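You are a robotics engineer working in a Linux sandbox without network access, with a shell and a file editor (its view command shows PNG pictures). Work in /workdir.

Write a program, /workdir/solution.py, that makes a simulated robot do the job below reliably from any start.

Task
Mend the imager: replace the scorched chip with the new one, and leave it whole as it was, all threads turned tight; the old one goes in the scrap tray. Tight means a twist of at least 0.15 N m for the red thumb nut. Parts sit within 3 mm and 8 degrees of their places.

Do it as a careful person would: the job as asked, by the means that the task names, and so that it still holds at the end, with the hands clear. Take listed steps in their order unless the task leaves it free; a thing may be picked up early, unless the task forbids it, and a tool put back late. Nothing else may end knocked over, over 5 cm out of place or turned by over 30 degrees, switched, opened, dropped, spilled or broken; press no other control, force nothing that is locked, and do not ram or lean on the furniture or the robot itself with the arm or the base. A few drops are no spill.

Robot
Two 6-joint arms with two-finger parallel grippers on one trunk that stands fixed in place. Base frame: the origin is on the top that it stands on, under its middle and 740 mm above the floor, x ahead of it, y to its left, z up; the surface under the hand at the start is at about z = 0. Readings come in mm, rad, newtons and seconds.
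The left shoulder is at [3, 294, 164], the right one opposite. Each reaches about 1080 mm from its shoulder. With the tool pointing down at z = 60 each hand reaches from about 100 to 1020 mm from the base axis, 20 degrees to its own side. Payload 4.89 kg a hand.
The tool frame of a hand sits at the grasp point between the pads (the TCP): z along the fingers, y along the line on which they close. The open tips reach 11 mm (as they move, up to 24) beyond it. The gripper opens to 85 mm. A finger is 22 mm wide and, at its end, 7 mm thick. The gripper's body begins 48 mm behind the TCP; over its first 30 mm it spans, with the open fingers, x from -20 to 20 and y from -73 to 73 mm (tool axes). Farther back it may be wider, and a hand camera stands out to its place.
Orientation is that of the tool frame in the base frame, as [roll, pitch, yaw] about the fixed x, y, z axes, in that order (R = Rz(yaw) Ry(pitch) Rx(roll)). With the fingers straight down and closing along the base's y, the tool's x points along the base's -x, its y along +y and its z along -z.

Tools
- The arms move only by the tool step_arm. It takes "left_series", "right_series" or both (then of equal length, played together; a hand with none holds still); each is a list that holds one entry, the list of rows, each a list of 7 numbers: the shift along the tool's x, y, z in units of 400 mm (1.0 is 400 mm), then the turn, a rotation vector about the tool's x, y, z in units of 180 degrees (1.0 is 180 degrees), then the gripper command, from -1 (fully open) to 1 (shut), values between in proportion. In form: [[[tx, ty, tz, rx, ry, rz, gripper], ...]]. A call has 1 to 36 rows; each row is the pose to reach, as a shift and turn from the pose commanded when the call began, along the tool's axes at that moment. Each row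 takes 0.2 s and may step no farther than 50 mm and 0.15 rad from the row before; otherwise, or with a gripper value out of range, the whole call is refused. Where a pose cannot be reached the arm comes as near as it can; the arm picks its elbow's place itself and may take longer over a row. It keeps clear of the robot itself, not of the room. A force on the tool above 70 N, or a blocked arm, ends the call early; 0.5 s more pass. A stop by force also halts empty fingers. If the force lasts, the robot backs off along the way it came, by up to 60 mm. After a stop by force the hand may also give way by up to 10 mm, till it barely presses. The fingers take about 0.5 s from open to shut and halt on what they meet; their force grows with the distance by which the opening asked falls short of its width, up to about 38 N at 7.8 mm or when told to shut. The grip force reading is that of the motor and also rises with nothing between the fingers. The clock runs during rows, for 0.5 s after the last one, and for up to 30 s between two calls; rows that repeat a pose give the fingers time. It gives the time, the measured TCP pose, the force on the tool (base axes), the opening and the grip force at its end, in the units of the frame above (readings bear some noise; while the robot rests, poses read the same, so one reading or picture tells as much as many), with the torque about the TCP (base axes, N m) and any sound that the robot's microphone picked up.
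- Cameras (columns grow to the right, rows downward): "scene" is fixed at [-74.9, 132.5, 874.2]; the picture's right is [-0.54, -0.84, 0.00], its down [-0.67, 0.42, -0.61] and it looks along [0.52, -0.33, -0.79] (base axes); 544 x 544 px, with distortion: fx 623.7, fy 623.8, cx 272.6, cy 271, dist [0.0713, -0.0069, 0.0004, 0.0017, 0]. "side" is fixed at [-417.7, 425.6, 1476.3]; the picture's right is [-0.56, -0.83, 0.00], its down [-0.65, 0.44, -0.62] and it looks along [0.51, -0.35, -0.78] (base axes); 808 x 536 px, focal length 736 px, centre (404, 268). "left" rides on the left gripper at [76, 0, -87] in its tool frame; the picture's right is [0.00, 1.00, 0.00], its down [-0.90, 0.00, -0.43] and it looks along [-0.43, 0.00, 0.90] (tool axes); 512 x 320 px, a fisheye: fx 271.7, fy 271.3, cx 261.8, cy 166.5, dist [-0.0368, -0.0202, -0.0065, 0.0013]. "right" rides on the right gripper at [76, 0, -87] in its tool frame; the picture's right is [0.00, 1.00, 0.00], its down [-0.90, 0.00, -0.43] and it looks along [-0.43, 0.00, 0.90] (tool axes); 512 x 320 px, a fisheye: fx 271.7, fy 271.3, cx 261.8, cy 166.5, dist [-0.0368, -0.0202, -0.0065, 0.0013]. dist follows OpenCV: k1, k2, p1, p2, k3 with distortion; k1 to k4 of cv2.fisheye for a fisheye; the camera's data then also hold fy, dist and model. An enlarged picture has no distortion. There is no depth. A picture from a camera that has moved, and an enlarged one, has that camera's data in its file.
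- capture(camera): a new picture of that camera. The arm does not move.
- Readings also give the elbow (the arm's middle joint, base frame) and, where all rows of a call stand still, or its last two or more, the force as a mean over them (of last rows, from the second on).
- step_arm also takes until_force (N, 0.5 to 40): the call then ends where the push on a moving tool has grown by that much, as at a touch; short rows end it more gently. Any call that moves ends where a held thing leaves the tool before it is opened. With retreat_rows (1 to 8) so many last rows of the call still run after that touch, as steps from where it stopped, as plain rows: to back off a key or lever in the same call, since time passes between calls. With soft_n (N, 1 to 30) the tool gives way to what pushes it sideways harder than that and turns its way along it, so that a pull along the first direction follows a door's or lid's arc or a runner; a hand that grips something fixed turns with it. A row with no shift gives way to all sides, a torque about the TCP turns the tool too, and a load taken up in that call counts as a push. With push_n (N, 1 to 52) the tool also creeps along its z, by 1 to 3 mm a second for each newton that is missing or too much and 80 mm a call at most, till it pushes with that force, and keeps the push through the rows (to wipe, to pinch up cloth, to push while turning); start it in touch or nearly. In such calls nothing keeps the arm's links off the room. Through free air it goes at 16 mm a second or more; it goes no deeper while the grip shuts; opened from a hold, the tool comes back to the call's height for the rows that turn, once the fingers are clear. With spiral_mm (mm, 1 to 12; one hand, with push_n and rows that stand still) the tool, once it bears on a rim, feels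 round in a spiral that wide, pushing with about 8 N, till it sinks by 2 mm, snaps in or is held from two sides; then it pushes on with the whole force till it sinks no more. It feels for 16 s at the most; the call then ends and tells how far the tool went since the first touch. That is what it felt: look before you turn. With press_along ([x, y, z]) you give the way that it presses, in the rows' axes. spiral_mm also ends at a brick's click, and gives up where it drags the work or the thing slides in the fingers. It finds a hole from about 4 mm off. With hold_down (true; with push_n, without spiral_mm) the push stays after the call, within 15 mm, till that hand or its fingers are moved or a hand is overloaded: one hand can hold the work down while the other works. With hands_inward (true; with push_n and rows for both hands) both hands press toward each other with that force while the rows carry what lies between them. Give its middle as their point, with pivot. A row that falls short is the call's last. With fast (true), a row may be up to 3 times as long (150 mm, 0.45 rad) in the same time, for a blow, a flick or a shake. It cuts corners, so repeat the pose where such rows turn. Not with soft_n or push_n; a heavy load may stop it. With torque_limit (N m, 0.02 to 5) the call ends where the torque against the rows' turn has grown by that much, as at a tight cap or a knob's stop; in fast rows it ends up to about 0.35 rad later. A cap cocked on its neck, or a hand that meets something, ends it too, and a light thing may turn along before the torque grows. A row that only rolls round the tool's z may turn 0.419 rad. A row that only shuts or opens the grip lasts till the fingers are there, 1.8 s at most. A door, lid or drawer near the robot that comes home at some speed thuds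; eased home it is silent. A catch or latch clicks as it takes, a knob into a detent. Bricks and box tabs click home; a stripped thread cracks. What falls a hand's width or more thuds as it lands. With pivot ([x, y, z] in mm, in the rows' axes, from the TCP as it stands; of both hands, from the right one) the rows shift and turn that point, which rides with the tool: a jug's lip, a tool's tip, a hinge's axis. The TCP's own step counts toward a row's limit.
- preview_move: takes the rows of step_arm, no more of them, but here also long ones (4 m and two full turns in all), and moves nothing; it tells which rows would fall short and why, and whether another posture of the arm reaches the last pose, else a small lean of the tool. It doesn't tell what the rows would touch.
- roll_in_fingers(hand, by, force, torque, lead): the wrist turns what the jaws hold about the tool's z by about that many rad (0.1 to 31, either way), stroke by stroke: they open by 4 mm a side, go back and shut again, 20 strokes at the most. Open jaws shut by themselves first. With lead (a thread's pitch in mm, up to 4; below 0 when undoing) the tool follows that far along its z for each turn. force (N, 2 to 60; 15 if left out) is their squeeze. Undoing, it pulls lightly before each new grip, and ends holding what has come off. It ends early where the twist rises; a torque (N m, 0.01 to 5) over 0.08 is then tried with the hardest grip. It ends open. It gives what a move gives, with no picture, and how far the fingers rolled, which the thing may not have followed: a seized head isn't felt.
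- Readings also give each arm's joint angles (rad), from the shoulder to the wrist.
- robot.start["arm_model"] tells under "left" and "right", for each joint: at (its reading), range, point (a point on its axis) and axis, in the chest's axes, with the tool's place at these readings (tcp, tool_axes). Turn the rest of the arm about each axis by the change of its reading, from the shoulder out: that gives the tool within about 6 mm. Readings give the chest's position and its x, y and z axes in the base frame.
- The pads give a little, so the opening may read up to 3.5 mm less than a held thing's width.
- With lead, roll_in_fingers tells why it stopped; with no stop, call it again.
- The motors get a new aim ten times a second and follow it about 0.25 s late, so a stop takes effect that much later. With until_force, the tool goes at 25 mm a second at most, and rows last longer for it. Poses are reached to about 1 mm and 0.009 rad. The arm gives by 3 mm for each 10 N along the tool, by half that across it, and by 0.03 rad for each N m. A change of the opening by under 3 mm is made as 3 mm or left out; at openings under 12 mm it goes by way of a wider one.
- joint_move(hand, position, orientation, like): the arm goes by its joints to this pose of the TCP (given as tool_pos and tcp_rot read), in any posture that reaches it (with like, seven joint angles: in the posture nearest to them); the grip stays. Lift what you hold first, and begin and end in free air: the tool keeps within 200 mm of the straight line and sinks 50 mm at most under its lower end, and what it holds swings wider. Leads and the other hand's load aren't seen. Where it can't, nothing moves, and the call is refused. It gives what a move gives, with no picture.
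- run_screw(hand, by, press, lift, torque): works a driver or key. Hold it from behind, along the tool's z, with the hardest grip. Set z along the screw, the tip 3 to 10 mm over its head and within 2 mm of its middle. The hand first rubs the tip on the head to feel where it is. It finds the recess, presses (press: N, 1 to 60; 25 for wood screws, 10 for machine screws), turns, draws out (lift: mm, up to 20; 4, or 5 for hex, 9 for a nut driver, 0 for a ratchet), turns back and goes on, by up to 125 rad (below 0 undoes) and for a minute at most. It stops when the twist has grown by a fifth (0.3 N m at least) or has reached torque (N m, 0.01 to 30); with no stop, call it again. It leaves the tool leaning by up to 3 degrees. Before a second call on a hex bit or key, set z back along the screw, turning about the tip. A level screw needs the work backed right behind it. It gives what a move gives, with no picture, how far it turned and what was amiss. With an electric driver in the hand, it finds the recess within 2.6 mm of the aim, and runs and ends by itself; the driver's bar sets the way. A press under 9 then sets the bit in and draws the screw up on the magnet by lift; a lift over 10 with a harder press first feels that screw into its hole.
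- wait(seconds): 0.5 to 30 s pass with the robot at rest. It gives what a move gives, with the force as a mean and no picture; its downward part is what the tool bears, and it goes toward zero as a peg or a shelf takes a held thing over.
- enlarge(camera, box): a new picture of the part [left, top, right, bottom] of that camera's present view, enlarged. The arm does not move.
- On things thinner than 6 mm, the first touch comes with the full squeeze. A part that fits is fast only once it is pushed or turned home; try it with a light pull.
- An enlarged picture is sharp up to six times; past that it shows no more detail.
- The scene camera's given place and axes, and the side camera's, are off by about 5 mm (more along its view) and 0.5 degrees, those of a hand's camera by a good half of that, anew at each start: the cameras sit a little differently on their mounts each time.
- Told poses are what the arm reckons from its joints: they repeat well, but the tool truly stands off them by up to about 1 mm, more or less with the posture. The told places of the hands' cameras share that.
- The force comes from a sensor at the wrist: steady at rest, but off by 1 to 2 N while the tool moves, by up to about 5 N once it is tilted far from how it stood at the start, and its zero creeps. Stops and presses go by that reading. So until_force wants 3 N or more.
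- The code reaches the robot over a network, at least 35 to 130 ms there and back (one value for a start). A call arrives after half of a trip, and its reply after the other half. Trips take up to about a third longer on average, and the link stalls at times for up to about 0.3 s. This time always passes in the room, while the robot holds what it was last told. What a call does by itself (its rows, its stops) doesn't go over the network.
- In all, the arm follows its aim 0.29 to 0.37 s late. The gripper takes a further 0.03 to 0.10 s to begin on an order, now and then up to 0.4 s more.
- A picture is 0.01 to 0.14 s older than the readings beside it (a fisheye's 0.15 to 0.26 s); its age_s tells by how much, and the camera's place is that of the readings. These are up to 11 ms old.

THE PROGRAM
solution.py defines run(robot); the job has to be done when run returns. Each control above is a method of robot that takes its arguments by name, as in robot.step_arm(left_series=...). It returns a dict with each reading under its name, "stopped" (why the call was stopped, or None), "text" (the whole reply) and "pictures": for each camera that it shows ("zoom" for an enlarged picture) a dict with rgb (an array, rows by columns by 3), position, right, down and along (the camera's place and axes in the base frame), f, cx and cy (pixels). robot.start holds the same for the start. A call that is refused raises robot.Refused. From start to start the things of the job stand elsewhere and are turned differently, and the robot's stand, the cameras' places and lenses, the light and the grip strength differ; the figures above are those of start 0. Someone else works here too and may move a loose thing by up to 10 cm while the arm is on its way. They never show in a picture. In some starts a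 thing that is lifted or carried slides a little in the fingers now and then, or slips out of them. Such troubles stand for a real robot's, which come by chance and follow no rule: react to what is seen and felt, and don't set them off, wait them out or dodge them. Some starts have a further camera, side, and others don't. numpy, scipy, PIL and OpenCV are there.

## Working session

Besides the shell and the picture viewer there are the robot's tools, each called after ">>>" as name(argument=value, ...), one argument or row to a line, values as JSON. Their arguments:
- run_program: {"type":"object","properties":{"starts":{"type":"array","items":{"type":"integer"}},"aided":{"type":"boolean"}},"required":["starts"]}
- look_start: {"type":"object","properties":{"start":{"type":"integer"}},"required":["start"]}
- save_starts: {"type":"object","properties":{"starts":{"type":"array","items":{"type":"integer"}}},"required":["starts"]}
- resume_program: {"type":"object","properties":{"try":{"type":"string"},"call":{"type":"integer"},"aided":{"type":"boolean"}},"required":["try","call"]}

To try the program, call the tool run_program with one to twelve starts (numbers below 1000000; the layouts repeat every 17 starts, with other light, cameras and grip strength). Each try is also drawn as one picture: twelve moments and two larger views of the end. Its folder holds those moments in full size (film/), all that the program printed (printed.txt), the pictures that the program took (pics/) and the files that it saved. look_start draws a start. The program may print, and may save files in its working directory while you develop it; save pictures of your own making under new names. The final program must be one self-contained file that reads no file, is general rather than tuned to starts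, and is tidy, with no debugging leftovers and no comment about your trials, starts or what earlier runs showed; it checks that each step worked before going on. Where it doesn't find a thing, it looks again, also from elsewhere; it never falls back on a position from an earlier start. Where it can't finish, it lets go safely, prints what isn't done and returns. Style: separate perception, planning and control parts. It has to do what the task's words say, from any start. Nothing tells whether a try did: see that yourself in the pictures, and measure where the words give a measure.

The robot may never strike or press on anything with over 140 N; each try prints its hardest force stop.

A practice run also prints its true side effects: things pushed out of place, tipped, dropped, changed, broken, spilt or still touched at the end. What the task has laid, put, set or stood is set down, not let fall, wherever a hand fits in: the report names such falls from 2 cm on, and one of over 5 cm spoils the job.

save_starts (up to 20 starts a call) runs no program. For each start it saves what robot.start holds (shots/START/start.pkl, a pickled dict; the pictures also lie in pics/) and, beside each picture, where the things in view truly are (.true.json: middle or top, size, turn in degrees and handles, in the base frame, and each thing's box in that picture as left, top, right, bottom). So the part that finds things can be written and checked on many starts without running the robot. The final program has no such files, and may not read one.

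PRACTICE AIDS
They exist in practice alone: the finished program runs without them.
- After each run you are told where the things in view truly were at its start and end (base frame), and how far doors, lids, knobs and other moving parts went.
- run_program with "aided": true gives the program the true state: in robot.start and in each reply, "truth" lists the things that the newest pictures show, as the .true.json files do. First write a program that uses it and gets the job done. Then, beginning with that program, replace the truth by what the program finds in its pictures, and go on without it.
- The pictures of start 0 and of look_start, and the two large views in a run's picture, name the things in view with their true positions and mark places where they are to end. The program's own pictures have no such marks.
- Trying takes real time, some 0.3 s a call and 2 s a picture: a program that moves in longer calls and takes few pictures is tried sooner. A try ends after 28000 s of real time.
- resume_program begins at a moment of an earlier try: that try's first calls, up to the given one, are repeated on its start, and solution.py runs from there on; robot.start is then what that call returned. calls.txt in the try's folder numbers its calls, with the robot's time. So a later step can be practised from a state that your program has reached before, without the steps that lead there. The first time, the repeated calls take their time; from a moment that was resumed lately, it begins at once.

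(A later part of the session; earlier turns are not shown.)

```bash
cd /workdir && cat src/50_planning* src/60_arm* 
```

```text
# --------------------------------------------------------------------------------------
# Planning: routes, viewpoints, grasps and places to put things
# --------------------------------------------------------------------------------------


class Wrist:
    """Relates tool poses to the angle of the arm's last joint, so that routes never run into its stop."""

    LIMIT = 2.85

    def __init__(self, model):
        points, axes = np.array(model["point"]), np.array(model["axis"])
        self.base = points[0, :2]
        self.length = points[5, 2] - model["tcp"][2]
        self.offset = np.dot(points[6] - points[0], axes[1])

    def _spoke(self, place, pointing):
        """From the axis of the arm's base to the wrist, as a complex number."""
        return complex(*((place - self.length * pointing)[:2] - self.base))

    def across(self, place, pointing=-UP):
        """The direction of the elbow's axis."""
        spoke = self._spoke(place, pointing)
        heading = np.angle(spoke) - np.arcsin(np.clip(self.offset / abs(spoke), -1, 1))
        return np.array([-np.sin(heading), np.cos(heading), 0])

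    def outward(self, place):
        return unit((*(place[:2] - self.base), 0))

    def room(self, tool):
        """How far the wrist is from the arm's base. With too little room the arm is in its own way."""
        return abs(self._spoke(tool[:3, 3], tool[:3, 2]))

    def behind(self, tool):
        """Whether the hand has passed the trunk on its way round the arm's base, so that the trunk is in its way back."""
        return any(x < 20 and y > -260 for x, y, _ in apply(tool, [(0, 0, 0), -self.length * UP]))

    def angle(self, tool):
        across = self.across(tool[:3, 3], tool[:3, 2])
        return np.arctan2(across @ tool[:3, 0], across @ tool[:3, 1])

    def tool(self, place, angle, pointing=-UP):
        across = self.across(np.asarray(place, float), pointing)
        closing = unit(across - pointing * (across @ pointing))
        return pose(place, np.column_stack([np.cross(closing, pointing), closing, pointing])) @ level(0, 0, 0, angle)

    def between(self, start, end, share):
        """A pose on the way from one to another: round the arm's base, with the wrist turning evenly."""
        first, last = (self._spoke(tool[:3, 3], tool[:3, 2]) for tool in (start, end))
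        spoke = first * (last / first) ** share
        mixed = (1 - share) * start + share * end
        pointing = unit(mixed[:3, 2])
        place = (*(self.base + (spoke.real, spoke.imag) + self.length * pointing[:2]), mixed[2, 3])
        return self.tool(place, (1 - share) * self.angle(start) + share * self.angle(end), pointing)

    def route(self, start, end, stride=35, turn=0.14):
        """Even steps from one pose to another, none longer than stride or turning by more than turn."""
        count = 1
        while True:
            path = [self.between(start, end, (k + 1) / count) for k in range(count)]
            excess = np.max(np.array(list(map(difference, [start] + path, path))) / (stride, turn))
            if excess <= 1:
                return path
            count = max(count + 1, int(count * excess))


@dataclass
class Hold:
    """How a part sits in the hand: its pose is in the tool frame."""

    part: Thing
    grip: Grip
    pose: np.ndarray
    mishaps: int = 0

    @property
    def seats(self):
        """Whether it is still worth trying to fit the part as it is held."""
        return self.grip.seats and self.mishaps < 3

    def tool_for(self, where):
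        return where @ inv(self.pose)

    def tilt(self, ups):
        """How far the hand leans when the part has such directions of its own upward."""
        return angle_between(ups, -self.pose[2, :3])


@dataclass
class Target:
    """A pose that a part may be brought to, and how much less welcome it is than the best."""

    pose: np.ndarray
    cost: float = 0.0
    in_imager: bool = False


def backed_off(tool, by):
    return tool @ pose(-by * UP)


def hold_of(part, grip, lean, rise):
    """The hold that results when the hand leans about its closing line, with its lowest corner kept as deep."""
    turn = (pose(turn=(np.pi + grip.roll, 0, 0)) @ level(0, 0, 0, -grip.turn) @ pose(turn=(0, lean, 0)))[:3, :3]
    down = -UP if part.pose[2, 2] > 0.85 else -part.pose[2, :3]
    slope = np.arctan2(down @ turn[:, 0], down @ turn[:, 2])
    sine, depth = abs(np.sin(slope)), grip.depth - rise
    aside = min(11 - depth * sine, 20 * abs(slope))
    ahead = (depth - (11 - aside) * sine) / max(np.cos(slope), 0.3) - tip_reach(grip.width)
    return Hold(part, grip, inv(pose(grip.pinch + turn @ (-np.sign(slope) * aside, 0, ahead), turn)))


class Planner:
    """Chooses poses and routes for the hand from what is known of the things and the ground."""

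    MOST_TILT = 1.12

    def __init__(self, arm, kit, ground):
        self.arm, self.wrist, self.kit, self.ground = arm, arm.wrist, kit, ground

    def heights(self, but=None):
        return self.ground.heights(self.kit.placed(but))

    def shortfalls(self, tools, gaps, hold=None):
        """How far the hand and its load would have to rise at each pose to pass well clear of everything."""
        points = np.vstack([hand_points(gap) for gap in gaps]
                           + ([apply(hold.pose, hold.part.shape.lines[::2, :3])] if hold else []))
        heights = np.maximum(widened(self.heights(hold and hold.part), 14), LOOSE_HEIGHT - 4) + 12
        return np.array([max(0, overlap(heights, apply(tool, points))) for tool in tools])

    def route(self, start, end, gaps, hold=None):
        """Straight up as far as need be, across above all that is in the way, and straight down."""
        across = [start] + self.wrist.route(start, end, stride=25)
        told = np.array([tool[2, 3] for tool in across])
        needed = told + ndimage.maximum_filter1d(self.shortfalls(across, gaps, hold), 3)
        flown = np.minimum(np.maximum.accumulate(needed), np.maximum.accumulate(needed[::-1])[::-1])
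        corners = [start, *map(raised, across, flown - told), end]
        return [tool for before, after in zip(corners, corners[1:]) if max(difference(before, after)) > 1e-3
                for tool in self.wrist.route(before, after)] or [end]

    def can_visit(self, tools, gaps, hold=None):
        """Whether the arm can get from where it is to the first of some poses, and straight on through the rest."""
        legs = [self.wrist.route(start, end, stride=15) for start, end in zip(tools, tools[1:])]
        return self.arm.reaches(sum(legs, self.route(self.arm.aim, tools[0], gaps, hold)))

    def viewpoint(self, point, angle, distance):
        """A pose that points at a point, with the wrist at about an angle; None if there is none to be reached.

        It leans where the arm's base is too near for pointing down, and is raised where things are in the way.
        """
        for lean in np.arange(0, 0.81, 0.1):
            pointing = -np.cos(lean) * UP - np.sin(lean) * self.wrist.outward(point)
            if self.wrist.room(self.wrist.tool(point - distance * pointing, 0, pointing)) > 275:
                break
        offsets = np.array([0, 0.4, -0.4, 0.8, -0.8])
        tools = [self.wrist.tool(point - distance * pointing, turn, pointing)
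                 for turn in np.clip(angle + offsets, -2.7, 2.7)]
        rises = self.shortfalls(tools, [FULL_GAP])
        choices = (raised(tools[k], rises[k]) for k in np.argsort(rises + 60 * np.abs(offsets)))
        return next((tool for tool in choices if self.can_visit([tool], [FULL_GAP])), None)

    def clash(self, tool, grip, heights):
        """How deep the hand would dip into things, open or shut; below zero if it is clear of them."""
        return max(overlap(heights, apply(tool, hand_points(gap))) for gap in (grip.width, grip.opening + 3))

    def awkwardness(self, tool, grip, heights):
        """The cost of having the hand at a pose: for leaning, for being cramped, and for touching things."""
        tilt, room, angle = angle_between(tool[:3, 2], -UP), self.wrist.room(tool), abs(self.wrist.angle(tool))
        if tilt > self.MOST_TILT or room < 195 or angle > self.wrist.LIMIT:
            return np.inf
        clash = self.clash(tool, grip, heights)
        touch = 3 * max(0, clash + 1) if clash < 8 else np.inf
        cramp = max(0, 270 - room) / 15 + 30 * self.wrist.behind(tool)
        return 3 * tilt + 0.1 * angle + cramp + touch + 12 / (1 + grip.play)

    def grasps(self, part, spoilt):
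        """(cost, hold) pairs for taking a part where it lies.

        It is best not held end on to the camera, which then could not tell how it slides and swings.
        """
        heights, found = self.heights(part), []
        for grip, lean, rise in itertools.product(part.grips, np.arange(-31, 32) / 10, (0, 1.5, 3)):
            hold = hold_of(part, grip, lean, rise)
            tool = hold.tool_for(part.pose)
            cost = self.awkwardness(tool, grip, heights)
            if np.isfinite(cost):
                cost += 2 * abs(lean) * (part.pose[2, 2] > 0.85) + rise + 4 * abs(tool[2, 1]) + 1.5 * (not grip.seats)
                sight = np.abs(unit(apply(tool, CAMERA) - part.centre) @ part.pose[:3, :3])
                cost += 3 * (sight[2] > 0.9) if part.round else 10 * (sight[0] > 0.9)
                cost += 3 * sum(np.all(np.array(difference(tool, tried)) < (4, 0.25)) for tried in spoilt)
                found.append((cost, hold))
        return found

    def release_pose(self, hold, target, heights):
        """Where the hand lets go: on the studs that is as low as the fingers get."""
        tool = hold.tool_for(target.pose)
        if target.in_imager:
            tool = raised(tool, np.clip(overlap(heights, apply(tool, hand_points(hold.grip.width))) + 0.7, 0, 11))
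        return tool

    def cost_of_putting(self, hold, target, heights):
        most_tilt = 0.13 * hold.seats if target.in_imager else self.MOST_TILT
        if hold.tilt(target.pose[2, :3]) >= most_tilt:
            return np.inf
        return target.cost + self.awkwardness(self.release_pose(hold, target, heights), hold.grip, heights)

    def choose_grasp(self, part, targets, spoilt):
        """The hold in which a part is best taken, so that it can be put at one of the targets; None if none fits."""
        ups, costs = np.array([target.pose[2, :3] for target in targets]), np.array([target.cost for target in targets])

        def promise(grasp):
            tilts = grasp[1].tilt(ups)
            return grasp[0] + np.where(tilts < self.MOST_TILT, costs + 3 * tilts, np.inf).min()

        heights = self.heights(part)
        plans = [(cost + min(self.cost_of_putting(hold, target, heights) for target in targets), hold)
                 for cost, hold in sorted(self.grasps(part, spoilt), key=promise)[:200]]
        for cost, hold in sorted(plans, key=lambda plan: plan[0])[:40]:
            tool = hold.tool_for(part.pose)
            if np.isfinite(cost) and self.can_visit([backed_off(tool, 40), tool, raised(tool, 90)], [FULL_GAP]):
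                return hold
        return None

    def hemmed_in(self, hold, spoilt):
        """Whether a hold would touch other things or lie far on its side, or two have failed there already."""
        tool = hold.tool_for(hold.part.pose)
        return (self.clash(tool, hold.grip, self.heights(hold.part)) > 0.5 or abs(tool[2, 1]) > 0.35 + hold.grip.roll
                or sum(difference(tool, tried)[0] < 20 for tried in spoilt) > 1)

    def ways_out(self, part):
        """Shifts along the table that give a part more room, the best first."""
        heights, outline = self.heights(part), apply(part.pose, part.shape.lines[:, :3])
        walls, taken = widened(heights, 2) - 2, heights > TRAY_FLOOR + 1
        room = np.minimum(distance_to(taken), 30) - distance_to(~taken)
        ways = []
        for angle in yaw_of(part.pose) + np.arange(16) * np.pi / 8:
            shifts = np.arange(0, 181, 4)[:, None] * (np.cos(angle), np.sin(angle), 0)
            outlines = outline + shifts[:, None]
            snags = np.maximum.accumulate((under(walls, outlines) > outline[:, 2]).sum(1))
            worth = (under(room, outlines).min(1) - 0.05 * norm(shifts, axis=1))[snags < snags[0] + 3]
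            ways.append((worth.max() - worth[0], shifts[worth.argmax()]))
        return [shift for gain, shift in sorted(ways, key=lambda way: -way[0]) if gain > 3 and outline[:, 2].min() < 12]

    def choose_drag(self, part):
        """The poses between which the shut fingers can drag a part into the open by its top; None if they cannot."""
        heights, spots = self.heights(part), apply(part.pose, [part.shape.centre, *part.skin])
        starts = [self.wrist.tool(spot + (tip_reach(0) + 4) * UP, angle)
                  for spot in sorted(spots, key=lambda spot: norm(spot - part.centre))
                  for angle in sorted(np.arange(-2.4, 2.5, 0.3), key=abs)]
        for shift in self.ways_out(part):
            for start in starts:
                end = raised(pose(shift) @ start, min(0, tip_reach(0) + 9 - start[2, 3]))
                if all(self.clash(tool, SHUT, heights) < 0 for tool in np.linspace(start, end, 12)):
                    if self.can_visit([raised(start, 40), start, end, raised(end, 40)], [0]):
                        return start, end
                    break
        return None

    def choose_target(self, hold, targets):
        heights = self.heights(hold.part)
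        costs = np.array([self.cost_of_putting(hold, target, heights) for target in targets])
        for k in np.argsort(costs)[:20]:
            tool = hold.tool_for(targets[k].pose)
            if np.isfinite(costs[k]) and self.can_visit([tool, backed_off(tool, 40)], [hold.grip.width], hold):
                return targets[k]
        raise Mishap(f"the {hold.part.name} cannot be put down as it is held")

    def targets_in_imager(self, part):
        seat = raised(self.kit.seat_of(part), NUT_ON_STUD if part.round else 0)
        count = 12 if part.round else 2 if part is self.kit.new_chip else 1
        return [Target(seat @ level(0, 0, 0, 2 * np.pi * k / count), in_imager=True) for k in range(count)]

    def targets_in_tray(self, part):
        spots = [(apply(self.kit.tray.pose, (x, y, TRAY_FLOOR)), np.hypot(x, y) / 25)
                 for x in (0, -26, 26) for y in (0, -11, 11)]
        rest = part.rests[0] if part.pose[2, 2] > -0.5 else part.shape.turned_over(part.rests[0])
        return [Target(level(*spot, yaw_of(self.kit.tray.pose) + k * np.pi / 6) @ rest, cost)
                for spot, cost in spots if not under(self.ground.barred, spot) for k in range(12)]

    def stages(self, part, place, heights):
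        """The (pose, cost) pairs in which a part may be put at a place on the table.

        One that has fallen over may be put halfway upright, and one that is upside down may be
        moved as it is to where the hand has room to lean over and turn it.
        """
        stages = [(place @ part.rests[0], 0)]
        if part.pose[2, 2] < 0.85:
            stages += [(place @ rest, 8 + 12 * part.round) for rest in part.halfway]
        if part.pose[2, 2] < -0.5 and norm((part.centre - place[:3, 3])[:2]) > 60:
            where = place @ part.shape.turned_over(part.rests[0])
            holds = [hold_of(part, grip, lean, 3) for grip in part.grips[:2] for lean in (2.1, -2.1)]
            stages.append((where, 40 + min(self.awkwardness(h.tool_for(where), h.grip, heights) for h in holds)))
        return stages

    def targets_on_table(self, part, cost=0.0):
        """Free places near the imager."""
        imager, heights = self.kit.housing.pose, self.heights(part)
        free = distance_to((heights > 0) | self.ground.barred) - part.shape.radius
        reach = distance_from(self.wrist.base)
        wants = [8 * (30 - free), 8 * (130 - distance_to(self.ground.tall)), 8 * (110 - MAP[..., 0]),
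                 4 * (290 - reach), 4 * (reach - 620)]
        costs = (distance_from(imager[:3, 3]) + np.maximum(wants, 0).sum(0)) / 200
        costs[free < 10] = np.inf
        targets = []
        for _ in range(3):
            cell = np.unravel_index(costs.argmin(), MAP_SIZE)
            for turn in np.arange(-5, 7) * np.pi / 6:
                targets += [Target(where, cost + costs[cell] + detour + 0.2 * abs(turn) * (not part.round))
                            for where, detour in self.stages(part, level(*MAP[cell], yaw_of(imager) + turn), heights)]
            costs[distance_from(MAP[cell]) < 90] = np.inf
        return targets
# --------------------------------------------------------------------------------------
# Control: the arm
# --------------------------------------------------------------------------------------

MOST_ROWS = 36


class Arm:
    """Drives one arm by poses in the base frame, and keeps its latest readings."""

    def __init__(self, robot, side):
        self.robot, self.side = robot, side
        self.wrist = Wrist(robot.start["arm_model"][side])
        self._read(robot.start)
        self.aim = self.tool
        self.opening = FULL_GAP

    def _read(self, reply):
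        self.tool = pose(reply[f"{self.side}_tool_pos"],
                         Rotation.from_euler("xyz", reply[f"{self.side}_tcp_rot"]).as_matrix())
        self.gap = reply[f"{self.side}_finger_gap"]
        self.force = reply.get(f"{self.side}_mean force", reply[f"{self.side}_wrist_force"])
        self.twist = -np.dot(reply[f"{self.side}_torque"], self.tool[:3, 2])

    def _series(self, path):
        """The rows for some poses. Their rotation vectors run on past half a turn instead of flipping over."""
        rows, last = [], np.zeros(3)
        for step in inv(self.aim) @ path:
            turn = turn_of(step)
            last = turn - 2 * np.pi * unit(turn) if norm(turn - last) > np.pi else turn
            rows.append([*map(float, (*step[:3, 3] / 400, *last / np.pi, 1 - 2 * self.opening / FULL_GAP))])
        return {f"{self.side}_series": [rows]}

    def reaches(self, path):
        rows = path[::-1][::1 + (len(path) - 1) // MOST_ROWS][::-1]
        return "every row is in reach" in self.robot.preview_move(**self._series(rows))["text"]

    def play(self, path, **options):
        """Go through some poses. Gives the reason if it ends early."""
        for first in range(0, len(path), MOST_ROWS):
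            rows = path[first:first + MOST_ROWS]
            reply = self.robot.step_arm(**self._series(rows), **options)
            self._read(reply)
            short = "out of reach" in reply["text"]
            self.aim = self.tool if reply["stopped"] or short or "push_n" in options else rows[-1]
            if short:
                raise Cramped("the arm could not reach a pose")
            if "left the tool" in (reply["stopped"] or ""):
                raise Mishap("the part slipped out of the fingers")
            if reply["stopped"]:
                return reply["stopped"]
        return None

    def fly(self, path):
        """Go through free air and come to rest; the pose read there corrects the one taken as commanded."""
        stopped = self.play(path + path[-1:] * 2)
        if stopped:
            raise Mishap(f"the arm was stopped on its way: {stopped}")
        self.aim = self.wrist.between(self.aim, self.tool, 0.5)

    def move(self, tool):
        self.fly(self.wrist.route(self.aim, tool))

    def rise_to(self, height):
        self.move(raised(self.aim, max(0, height - self.aim[2, 3])))

    def feel(self, tool, force, stride=5):
        """Go slowly to a pose. Gives whether it was reached without meeting such a force."""
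        return not self.play(self.wrist.route(self.aim, tool, stride) + [tool] * 2, until_force=force)

    def make_room(self):
        away = (90, 0, 0) if self.wrist.behind(self.aim) else 35 * self.wrist.outward(self.aim[:3, 3])
        self.feel(pose(away + 15 * UP) @ self.aim, 12)

    def grip(self, opening):
        self.opening = opening
        self.play([self.aim] * 2)

    def stroke(self, by, advance, **options):
        """Roll about the tool's axis while advancing along it. Gives the reason if it ends early."""
        shares = np.linspace(0, 1, 2 + int(abs(by) / 0.4))[1:]
        return self.play([self.aim @ level(0, 0, share * advance, share * by) for share in shares], **options)

    def pull(self, by):
        """Rise a little. Gives by how many newtons the hand is held back there."""
        self.play([self.aim] * 3)
        before = self.force[2]
        self.play([raised(self.aim, by)] * 4)
        return before - self.force[2]

    def slide(self, shift):
        """Press down lightly while going sideways."""
        shares = np.linspace(0, 1, 2 + int(norm(shift) / 4))
        self.play([self.aim] * 3 + [pose(share * shift) @ self.aim for share in shares], push_n=7)

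    def wiggle_in(self):
        """Press lightly, and feel round till the held part sinks. Gives whether it sank or was caught."""
        return bool(self.play([self.aim] * 3, push_n=8, spiral_mm=3))

    def twist_after(self, by):
        """Roll on a little and pause. Gives the twist, in N m, that then holds the hand back."""
        self.play([self.aim @ level(0, 0, PITCH * by / (2 * np.pi), by)] * 3)
        return self.twist

    def fold_away(self):
        """Raise the hand, draw it in till the upper arm stands upright, and only then swing it aside."""
        self.rise_to(400)
        base = np.append(self.wrist.base, 0)
        across = self.wrist.across(self.aim[:3, 3])
        ahead = np.cross(across, UP)
        self.move(pose(min(0, 390 - ahead @ (self.aim[:3, 3] - base)) * ahead) @ self.aim)
        self.move(moved(self.aim, pose(base), (0, 0, 0, 0, 0, max(0, -0.33 - np.arctan2(ahead[1], ahead[0])))))
```

```bash
cd /workdir && cat src/70_skills* src/80_job* 
```

```text
# --------------------------------------------------------------------------------------
# Control: looking for things
# --------------------------------------------------------------------------------------

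WIDE, CLOSE, HELD = [100, 0, 420, 320], [150, 40, 370, 260], [140, 60, 400, 320]
SURVEY_HEIGHT = 340
SURVEYS = [[(450, -350, 2.7), (280, -230, 2.7), (220, -40, 1.5), (300, -200, -1.2)],
           [(420, -130, 0.0), (480, -420, -0.5), (330, -500, 1.5), (260, -150, 0.3)]]
SURE, FAIR, DOUBTFUL = 0.7, 0.56, 0.4


class Scout:
    """Takes the hand camera where it is needed, and keeps the things' poses up to date."""

    def __init__(self, arm, kit, ground, planner):
        self.arm, self.kit, self.ground, self.planner = arm, kit, ground, planner
        self.mount = np.eye(4)

    def look(self, box):
        picture = self.arm.robot.enlarge(camera=self.arm.side, box=box)["pictures"]["zoom"]
        return View(picture, self.arm.tool, self.arm.gap, self.mount)

    def look_from(self, tool, box):
        route = self.planner.route(self.arm.aim, tool, [self.arm.opening, FULL_GAP])
        self.arm.opening = FULL_GAP
        self.arm.fly(route)
        return self.look(box)

    def circle(self, point, distance, box, count):
        """Views of a point from several sides, each taken only when it is asked for."""
        first = np.clip(self.arm.wrist.angle(self.arm.aim), -2.6, 2.6)
        for k in range(count):
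            angle = (first - np.copysign(2 * np.pi / count * k, first) + np.pi) % (2 * np.pi) - np.pi
            tool = self.planner.viewpoint(point, angle, distance)
            if tool is not None:
                yield self.look_from(tool, box)

    def survey(self, spots):
        """Views of the whole table from above everything on it."""
        return [self.look_from(self.arm.wrist.tool((x, y, SURVEY_HEIGHT), angle), WIDE) for x, y, angle in spots]

    def look_past(self, place):
        """Look back from above a tall thing that stands near a place, to see how far it leans away from there."""
        toward = (self.ground.nearest_wall(place) - place) * (1, 1, 0)
        if 1 < norm(toward) < 150:
            facing = level(*(place + toward + 45 * unit(toward))[:2], SURVEY_HEIGHT, np.arctan2(toward[1], toward[0]))
            angle = self.arm.wrist.angle(facing @ pose(turn=(np.pi, 0, 0)))
            tool = self.arm.wrist.tool(facing[:3, 3], np.clip(angle, -2.7, 2.7))
            if self.planner.can_visit([tool], [FULL_GAP]):
                self.ground.learn([self.look_from(tool, WIDE)], self.kit.placed())

    def find_imager(self, views):
        """Whether the imager was found. Views from round it also tell how the camera sits on its mount."""
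        kit = self.kit
        sightings = search(views, kit.whole, [], self.ground.low)
        if not sightings or sightings[0].merit < 0.35:
            return False
        imager = lens_forward(views, kit.whole.shape, level(*sightings[0].pose[:2, 3], 0, yaw_of(sightings[0].pose)))
        outlines = [(kit.housing.shape, np.eye(4))] + [(part.shape, part.seat) for part in (kit.board, *kit.nuts)]
        self.mount, imager = calibrate(views, outlines, imager, self.mount, (6, 4, 3, 2))
        kit.assemble(imager)
        close = list(self.circle(apply(imager, 75 * UP), 105, CLOSE, 4))
        self.mount, imager = calibrate(views + close, outlines, imager, self.mount, (12, 9, 6, 4, 3, 2, 2))
        kit.assemble(imager)
        views += close
        return agreement(close, kit.housing.shape, imager, kit.placed(kit.housing)) > DOUBTFUL

    def take_stock(self):
        """Find the imager, the tray and the new chip, and map the table."""
        self.arm.rise_to(SURVEY_HEIGHT)
        views = []
        for spots in SURVEYS:
            views += self.survey(spots)
            if self.find_imager(views):
                break
        else:
            raise Failure("the imager was not found")
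        for seen in search(views, self.kit.tray, self.kit.placed(self.kit.tray), self.ground.low)[:1]:
            self.kit.tray.pose = seen.pose
        self.ground.learn(views, self.kit.placed())
        self.look_past(self.kit.housing.centre)
        self.locate(self.kit.tray, views)
        self.locate(self.kit.new_chip, views)

    def guesses(self, thing, expected, views):
        """Poses worth a close look: where the thing should be, then what ever wider looks suggest."""
        def best_in(pictures):
            places = []
            for seen in search(pictures, thing, self.kit.placed(thing), self.ground.low):
                if len(places) < 3 and all(thing.apart(seen.pose, place) > 30 for place in places):
                    places.append(seen.pose)
            return places

        if expected is not None:
            yield expected
            yield from best_in(list(self.circle(apply(expected, thing.shape.centre), 150, WIDE, 3)))
        yield from best_in(views) if views else ()
        for spots in SURVEYS:
            yield from best_in(self.survey(spots))

    def examine(self, thing, guess):
        """The best sighting of a thing at or near a guess, from as many sides as it takes to be sure of it."""
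        others, centre = self.kit.placed(thing), apply(guess, thing.shape.centre)
        region = self.ground.low & (distance_from(centre) < 70)
        views, seen = [], Sighting(guess, 0)
        for view in self.circle(centre, 100 if thing.grips else 140, CLOSE, 3):
            views.append(view)
            seen = find_lying(views, thing, guess, others)
            shift, turn = difference(guess @ pose(thing.shape.centre), seen.pose @ pose(thing.shape.centre))
            if seen.merit > SURE and shift < 0.9 * len(views) and turn < 0.06 * len(views) and guess[2, 2] > 0.999:
                break
            if len(views) > 1:
                seen = max([seen, *search(views, thing, others, region)[:1]], key=lambda sighting: sighting.merit)
                if seen.merit > SURE:
                    break
        if seen.merit > DOUBTFUL:
            seen = settled(views, thing, seen, others)
            self.ground.learn(views, [*others, (thing.shape, seen.pose)])
        return seen

    def locate(self, thing, views=()):
        """Bring a thing's pose up to date. Only a sighting in views that were aimed right at it counts."""
        expected, best = thing.pose, Sighting(None, DOUBTFUL)
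        for guess in self.guesses(thing, expected, views):
            seen = self.examine(thing, guess)
            if seen.merit > DOUBTFUL and thing.apart(seen.pose, guess) > 20:
                guess, seen = seen.pose, self.examine(thing, seen.pose)
            if seen.merit > best.merit and thing.apart(seen.pose, guess) <= 20:
                best = seen
            if best.merit > FAIR:
                break
        if best.pose is None:
            raise Failure(f"the {thing.name} was not found")
        reference = np.eye(4) if expected is None else expected
        thing.pose = thing.alike(best.pose, reference)
        if thing in self.kit.padded and np.any(np.array(difference(thing.pose, reference)) > (3, 0.1)):
            close = list(self.circle(thing.centre, 100, CLOSE, 3))
            thing.pose = pads_on_top(close, thing.shape, thing.pose, self.kit.placed(thing))

    def gauge(self, thing):
        """Measure a thing that has been located more exactly, from all sides."""
        views = list(self.circle(thing.centre, 100, CLOSE, 3))
        thing.pose = refine(views, thing, thing.pose, ANY_WAY, self.kit.placed(thing)).pose

    def sees_held(self, hold):
        """Whether the part is made out between the fingers. If so, the hold is brought up to date.

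        A part that is held by its faces is edge on to the camera, so the opening has to tell.
        """
        if hold.grip.roll:
            return hold.grip.fits(self.arm.gap)
        tool = self.arm.tool
        seen = find_in_hand(self.look(HELD), hold.part, tool @ hold.pose, hold.grip.pinch, self.kit.placed(hold.part))
        if seen.merit > DOUBTFUL:
            hold.pose = inv(tool) @ hold.part.alike(seen.pose, tool @ hold.pose)
        return seen.merit > DOUBTFUL


# --------------------------------------------------------------------------------------
# Control: handling the parts
# --------------------------------------------------------------------------------------

SWEEP = 2.6
ADVANCE = PITCH * SWEEP / np.pi
SNUG, TIGHT = 0.12, 0.22  # N m


class Hand:
    """Takes, puts and turns parts."""

    def __init__(self, arm, kit, ground, planner, scout):
        self.arm, self.kit, self.ground, self.planner, self.scout = arm, kit, ground, planner, scout
        self.hold = None

    def travel(self, tool, opening):
        """Go to a pose above all that is in the way, and slowly where the hand comes near things."""
        gaps = [self.hold.grip.width] if self.hold else [self.arm.opening, opening]
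        shortfall = self.planner.shortfalls([tool], gaps, self.hold)[0]
        route = self.planner.route(self.arm.aim, raised(tool, shortfall), gaps, self.hold)
        self.arm.opening = opening
        self.arm.fly(route)
        if shortfall > 1 and not self.arm.feel(tool, 12):
            self.arm.move(route[-1])
            raise Mishap("the hand met something on its way down")

    def reach_round(self, tool, grip):
        """Bring the open fingers to both sides of a part."""
        self.travel(backed_off(tool, 40), grip.opening)
        if not self.arm.feel(tool, 12) and difference(self.arm.tool, tool)[0] > 2:
            self.arm.move(backed_off(tool, 40))
            raise Mishap("the fingers met something on their way down")

    def close_on(self, grip):
        self.arm.grip(0)
        if not grip.fits(self.arm.gap):
            self.let_go(grip)
            raise Mishap("the fingers did not close on the part")

    def let_go(self, grip):
        self.hold = None
        self.arm.grip(min(FULL_GAP, max(grip.opening, self.arm.gap + 8)))
        self.arm.move(backed_off(self.arm.aim, 40))

    def lift(self):
        """Raise the held part straight up till it is clear of the studs and all else."""
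        rise = max(12, self.planner.shortfalls([self.arm.aim], [self.hold.grip.width], self.hold)[0])
        if not self.arm.feel(raised(self.arm.aim, rise), 40):
            self.hold.part.pose = self.arm.tool @ self.hold.pose
            self.let_go(self.hold.grip)
            raise Mishap("the part is stuck")

    def pick(self, hold):
        self.reach_round(hold.tool_for(hold.part.pose), hold.grip)
        self.close_on(hold.grip)
        if not self.scout.sees_held(hold):
            self.let_go(hold.grip)
            raise Mishap("the part is not between the fingers as it should be")
        self.hold = hold
        self.lift()

    def drag(self, part, start, end):
        """Set the shut fingers on a part, and pull it along."""
        shift = (end - start)[:3, 3] * (1, 1, 0)
        self.travel(raised(start, 35), 0)
        if not self.arm.feel(raised(start, -9), 5):
            self.arm.slide(shift)
            part.pose = pose(shift) @ part.pose
        self.arm.move(raised(self.arm.aim, 40))

    def put(self, target):
        """Carry the held part to a target, look how it lies in the fingers by now, and lower it.

        After a mishap, feel alone has to do for setting it on the table, where it can be taken anew.
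        """
        hold, by_feel = self.hold, self.hold.mishaps and not target.in_imager
        bottom = apply(target.pose, hold.part.shape.corners)[:, 2].min()
        hover = (STUD_TOP if target.in_imager else LOOSE_HEIGHT) + 12 - bottom
        self.travel(raised(hold.tool_for(target.pose), hover), 0)
        if not self.scout.sees_held(hold) and not by_feel:
            raise Mishap("the part does not lie in the fingers as it should")
        heights = self.planner.heights(hold.part)
        if not np.isfinite(self.planner.cost_of_putting(hold, target, heights)):
            raise Mishap("the part has slid in the fingers")
        above, tool = raised(hold.tool_for(target.pose), hover - 6), self.planner.release_pose(hold, target, heights)
        self.arm.move(above)
        if target.in_imager:
            self.fit(above, tool)
        else:
            self.arm.feel(raised(tool, -0.4), 12, stride=3)
            if self.arm.tool[2, 3] > tool[2, 3] + 3 and not by_feel:
                self.ground.bar(target.pose[:3, 3], 20)
                raise Mishap("something is in the way where the part was to go")
        hold.part.pose = target.pose
        self.let_go(hold.grip)

    def fit(self, above, tool):
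        """Lower the held part over the studs or between the guides, feeling for its way where it catches."""
        if self.arm.feel(raised(tool, 0.5), 6, stride=3):
            return
        for _ in range(4):
            caught = self.arm.wiggle_in()
            if self.arm.tool[2, 3] < tool[2, 3] + (3 if caught else 1.5):
                return
        self.arm.feel(raised(self.arm.aim, above[2, 3] - self.arm.aim[2, 3]), 40)
        raise Mishap(f"the {self.hold.part.name} did not go down into its place")

    def recover(self):
        """Find out after a mishap whether the part is still held; if not, it is sought below the hand."""
        if self.hold:
            self.hold.mishaps += 1
            self.arm.grip(0)
            if self.arm.gap < self.hold.grip.width - 4:
                part, self.hold.part.pose = self.hold.part, self.arm.tool @ self.hold.pose
                drop = -overlap(heights_of(self.kit.placed(part)), apply(part.pose, part.shape.outline))
                part.pose = raised(part.pose, -max(drop, 0))
                self.hold = None
                self.arm.move(backed_off(self.arm.aim, 50))

    def over_nut(self, nut, angle):
        """Bring the open fingers round a nut on its stud."""
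        grip = nut.grips[0]
        height = nut.pose[2, 3] + grip.pinch[2] - grip.depth + tip_reach(grip.width)
        tool = self.arm.wrist.tool((*self.kit.seat_of(nut)[:2, 3], height), angle)
        self.reach_round(tool, grip)
        return tool, grip

    def wind_back(self, grip, tool):
        self.arm.grip(grip.opening)
        self.arm.stroke(self.arm.wrist.angle(tool) - self.arm.wrist.angle(self.arm.aim), 0)
        self.arm.move(tool)

    def unscrew(self, nut):
        """Turn a nut off its stud, and lift it."""
        tool, grip = self.over_nut(nut, SWEEP)
        below = tool[2, 3] - nut.pose[2, 3]
        for _ in range(14):
            self.close_on(grip)
            self.arm.stroke(-2 * SWEEP, -ADVANCE)
            tool = raised(tool, ADVANCE)
            nut.pose = raised(self.kit.seat_of(nut), tool[2, 3] - below - nut.seat[2, 3])
            if nut.pose[2, 3] > nut.seat[2, 3] + NUT_ON_STUD - 1.5:
                if self.arm.pull(2.5) < 2.5:
                    self.hold = Hold(nut, grip, pose(below * UP, (np.pi, 0, 0)))
                    self.lift()
                    return
                self.arm.play([raised(self.arm.aim, -2.5)])
            self.wind_back(grip, tool)
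        self.let_go(grip)
        raise Mishap("the nut does not come off")

    def screw_down(self, nut, by):
        """Turn a nut so far down its stud, unless it comes to bear before that."""
        tool, grip = self.over_nut(nut, -SWEEP)
        strokes = int(np.ceil(by / ADVANCE))
        for stroke in range(strokes):
            if stroke:
                self.wind_back(grip, raised(tool, -stroke * by / strokes))
            self.close_on(grip)
            bears = self.arm.stroke(2 * np.pi * by / strokes / PITCH, by / strokes, torque_limit=SNUG)
            nut.pose = raised(nut.pose, -by / strokes)
            if bears:
                break
        self.let_go(grip)

    def tighten(self, nut):
        """Turn a nut with the hardest grip till it takes more than the twist asked for, and then a little more.

        Single readings jitter, so the three highest count. In the end the fingers slip round the nut's head.
        """
        _, grip = self.over_nut(nut, -SWEEP)
        idle, twists = self.arm.twist, [0, 0, 0]
        self.close_on(grip)
        while len(twists) < 34 and np.mean(twists[-3:]) < TIGHT:
            twists = sorted([*twists, self.arm.twist_after(0.13) - idle])
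        self.arm.stroke(1.0, 0)
        self.let_go(grip)
        nut.pose = self.kit.seat_of(nut)
        if np.mean(twists[-3:]) < TIGHT:
            raise Mishap("the nut turns without coming tight")


# --------------------------------------------------------------------------------------
# The job
# --------------------------------------------------------------------------------------

ATTEMPTS = 10


class Job:
    """The steps of the repair. Each is repeated until a look shows that it has worked."""

    def __init__(self, robot):
        self.arm, self.idle_arm, self.kit = Arm(robot, "right"), Arm(robot, "left"), Kit()
        self.ground = Ground(self.arm.wrist.base)
        self.planner = Planner(self.arm, self.kit, self.ground)
        self.scout = Scout(self.arm, self.kit, self.ground, self.planner)
        self.hand = Hand(self.arm, self.kit, self.ground, self.planner, self.scout)

    def steps(self):
        kit = self.kit
        return [("look over the table", self.prepare, ()),
                *((f"take off the {part.name}", self.take_off, (part,)) for part in [*kit.nuts, *kit.stack[::-1]]),
                ("put the scorched chip in the scrap tray", self.scrap, (kit.old_chip,)),
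                *((f"fit the {part.name}", self.refit, (part,)) for part in [kit.new_chip, *kit.stack]),
                *(("screw on the thumb nut", self.run_down, (nut,)) for nut in kit.nuts),
                ("turn the thumb nuts tight", self.fasten, ())]

    def prepare(self):
        with suppress(Mishap):
            self.idle_arm.fold_away()
        self.ground.bar(self.idle_arm.aim[:3, 3], 200)
        self.scout.take_stock()

    def on_table(self, part):
        return part.pose[2, 3] < 1.5 and part.pose[2, 2] > np.cos(0.1)

    def in_tray(self, part):
        return np.all(np.abs(apply(inv(self.kit.tray.pose), part.centre)) < (55, 40, 22))

    def touches_tray(self, part):
        outline = apply(inv(self.kit.tray.pose) @ part.pose, part.shape.outline)
        return np.all(np.abs(outline[:, :2]) < (73, 58), axis=1).any()

    def offset_from_seat(self, part):
        """How far a part is beside its seat, how far above it, and how much it is turned against it."""
        seat = self.kit.seat_of(part)
        where = part.alike(part.pose, seat)
        beside = apply(where, part.shape.centre) - apply(seat, part.shape.centre)
        return norm(beside[:2]), beside[2], difference(where, seat)[1]

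    def in_place(self, part):
        """Whether a part is in its seat; for a nut, whether it is on its stud."""
        beside, above, turn = self.offset_from_seat(part)
        if part.round:
            return beside < 3 and -2 < above < NUT_ON_STUD + 2 and turn < 0.2
        return beside < 2 and abs(above) < 1.3 and turn < 0.07

    @contextmanager
    def attempt(self, name):
        """Gets the hand ready for another go if what is done within goes wrong."""
        try:
            yield
        except Mishap as mishap:
            print(f"{name}: {mishap}; trying again")
            with suppress(Mishap):
                if isinstance(mishap, Cramped):
                    self.arm.make_room()
                self.hand.recover()

    def carry_out(self, name, step, things):
        for _ in range(4):
            with self.attempt(name):
                return step(*things)
        raise Failure("one step keeps going wrong")

    def bring(self, part, targets, arrived, watched=()):
        """Move a part to one of some targets, by way of the table where it has to be taken anew."""
        spoilt = []
        for _ in range(ATTEMPTS):
            with self.attempt(part.name):
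                if not self.hand.hold:
                    for thing in (*watched, part):
                        self.scout.locate(thing)
                    if arrived(part):
                        return
                    self.take(part, targets(part), spoilt)
                if self.hand.hold:
                    self.hand.put(self.planner.choose_target(self.hand.hold, targets(part)))
        raise Failure(f"the {part.name} could not be brought to its place")

    def take(self, part, targets, spoilt):
        """Take a part in the hand. One that is hemmed in is only dragged into the open for now."""
        seated = self.in_place(part)
        if seated and part.round:
            self.hand.unscrew(part)
            return
        if seated:
            part.pose = part.alike(self.kit.seat_of(part), part.pose)
        else:
            self.scout.look_past(part.centre)
            if self.touches_tray(part):
                self.scout.locate(self.kit.tray)
        hold = self.planner.choose_grasp(part, targets, spoilt)
        hemmed_in = not seated and (not hold or self.planner.hemmed_in(hold, spoilt))
        if hemmed_in and (way := self.planner.choose_drag(part)):
            self.hand.drag(part, *way)
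        elif hold:
            spoilt.append(hold.tool_for(part.pose))
            self.hand.pick(hold)
        else:
            raise Failure(f"there is no way to take hold of the {part.name} where it lies")

    def or_table(self, targets):
        return lambda part: targets(part) + self.planner.targets_on_table(part, cost=8)

    def take_off(self, part):
        self.bring(part, self.planner.targets_on_table, self.on_table)

    def scrap(self, part):
        self.bring(part, self.or_table(self.planner.targets_in_tray), self.in_tray, [self.kit.tray])

    def refit(self, part):
        self.bring(part, self.or_table(self.planner.targets_in_imager), self.in_place)

    def run_down(self, nut):
        """Put a nut on its stud and turn it down to just above the cooler; anew if its thread does not catch."""
        before = np.inf
        for _ in range(ATTEMPTS):
            self.refit(nut)
            self.scout.gauge(nut)
            gap = self.offset_from_seat(nut)[1]
            if gap < 1.4:
                return
            with self.attempt(nut.name):
                if gap > max(before, NUT_ON_STUD) - 1:
                    before = np.inf
                    self.hand.unscrew(nut)
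                else:
                    before = gap
                    self.hand.screw_down(nut, min(gap, NUT_ON_STUD - 0.5) - 0.8)
        raise Failure("a thumb nut does not go down its stud")

    def fasten(self):
        """Tighten the nuts in turn, since one alone would tip the stack, and see that all sits as it should."""
        for nut in self.kit.nuts:
            self.hand.screw_down(nut, max(self.offset_from_seat(nut)[1], 0) + 0.6)
        for nut in self.kit.nuts:
            self.hand.tighten(nut)
        for part in (self.kit.cooler, *self.kit.nuts):
            self.scout.gauge(part)
            if not self.in_place(part) or self.offset_from_seat(part)[1] > 1.3:
                raise Mishap(f"the {part.name} does not sit down")

    def withdraw(self):
        """Set down what is still held, and lift the hand clear."""
        if self.hand.hold:
            hold = self.hand.hold
            try:
                self.hand.put(self.planner.choose_target(hold, self.planner.targets_on_table(hold.part)))
            except Mishap:
                self.arm.feel(raised(self.arm.aim, -self.arm.aim[2, 3]), 6)
                self.hand.let_go(hold.grip)
        self.arm.rise_to(220)


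def run(robot):
    job = Job(robot)
    steps = job.steps()
    try:
        while steps:
            job.carry_out(*steps[0])
            steps.pop(0)
        print("The imager is mended.")
    except (Failure, Mishap, robot.Refused) as trouble:
        print(f"Stopped: {trouble}. Not done: {'; '.join(name for name, _, _ in steps)}.")
    try:
        job.withdraw()
    except (Mishap, robot.Refused) as trouble:
        print(f"The hand could not be drawn clear: {trouble}")
```

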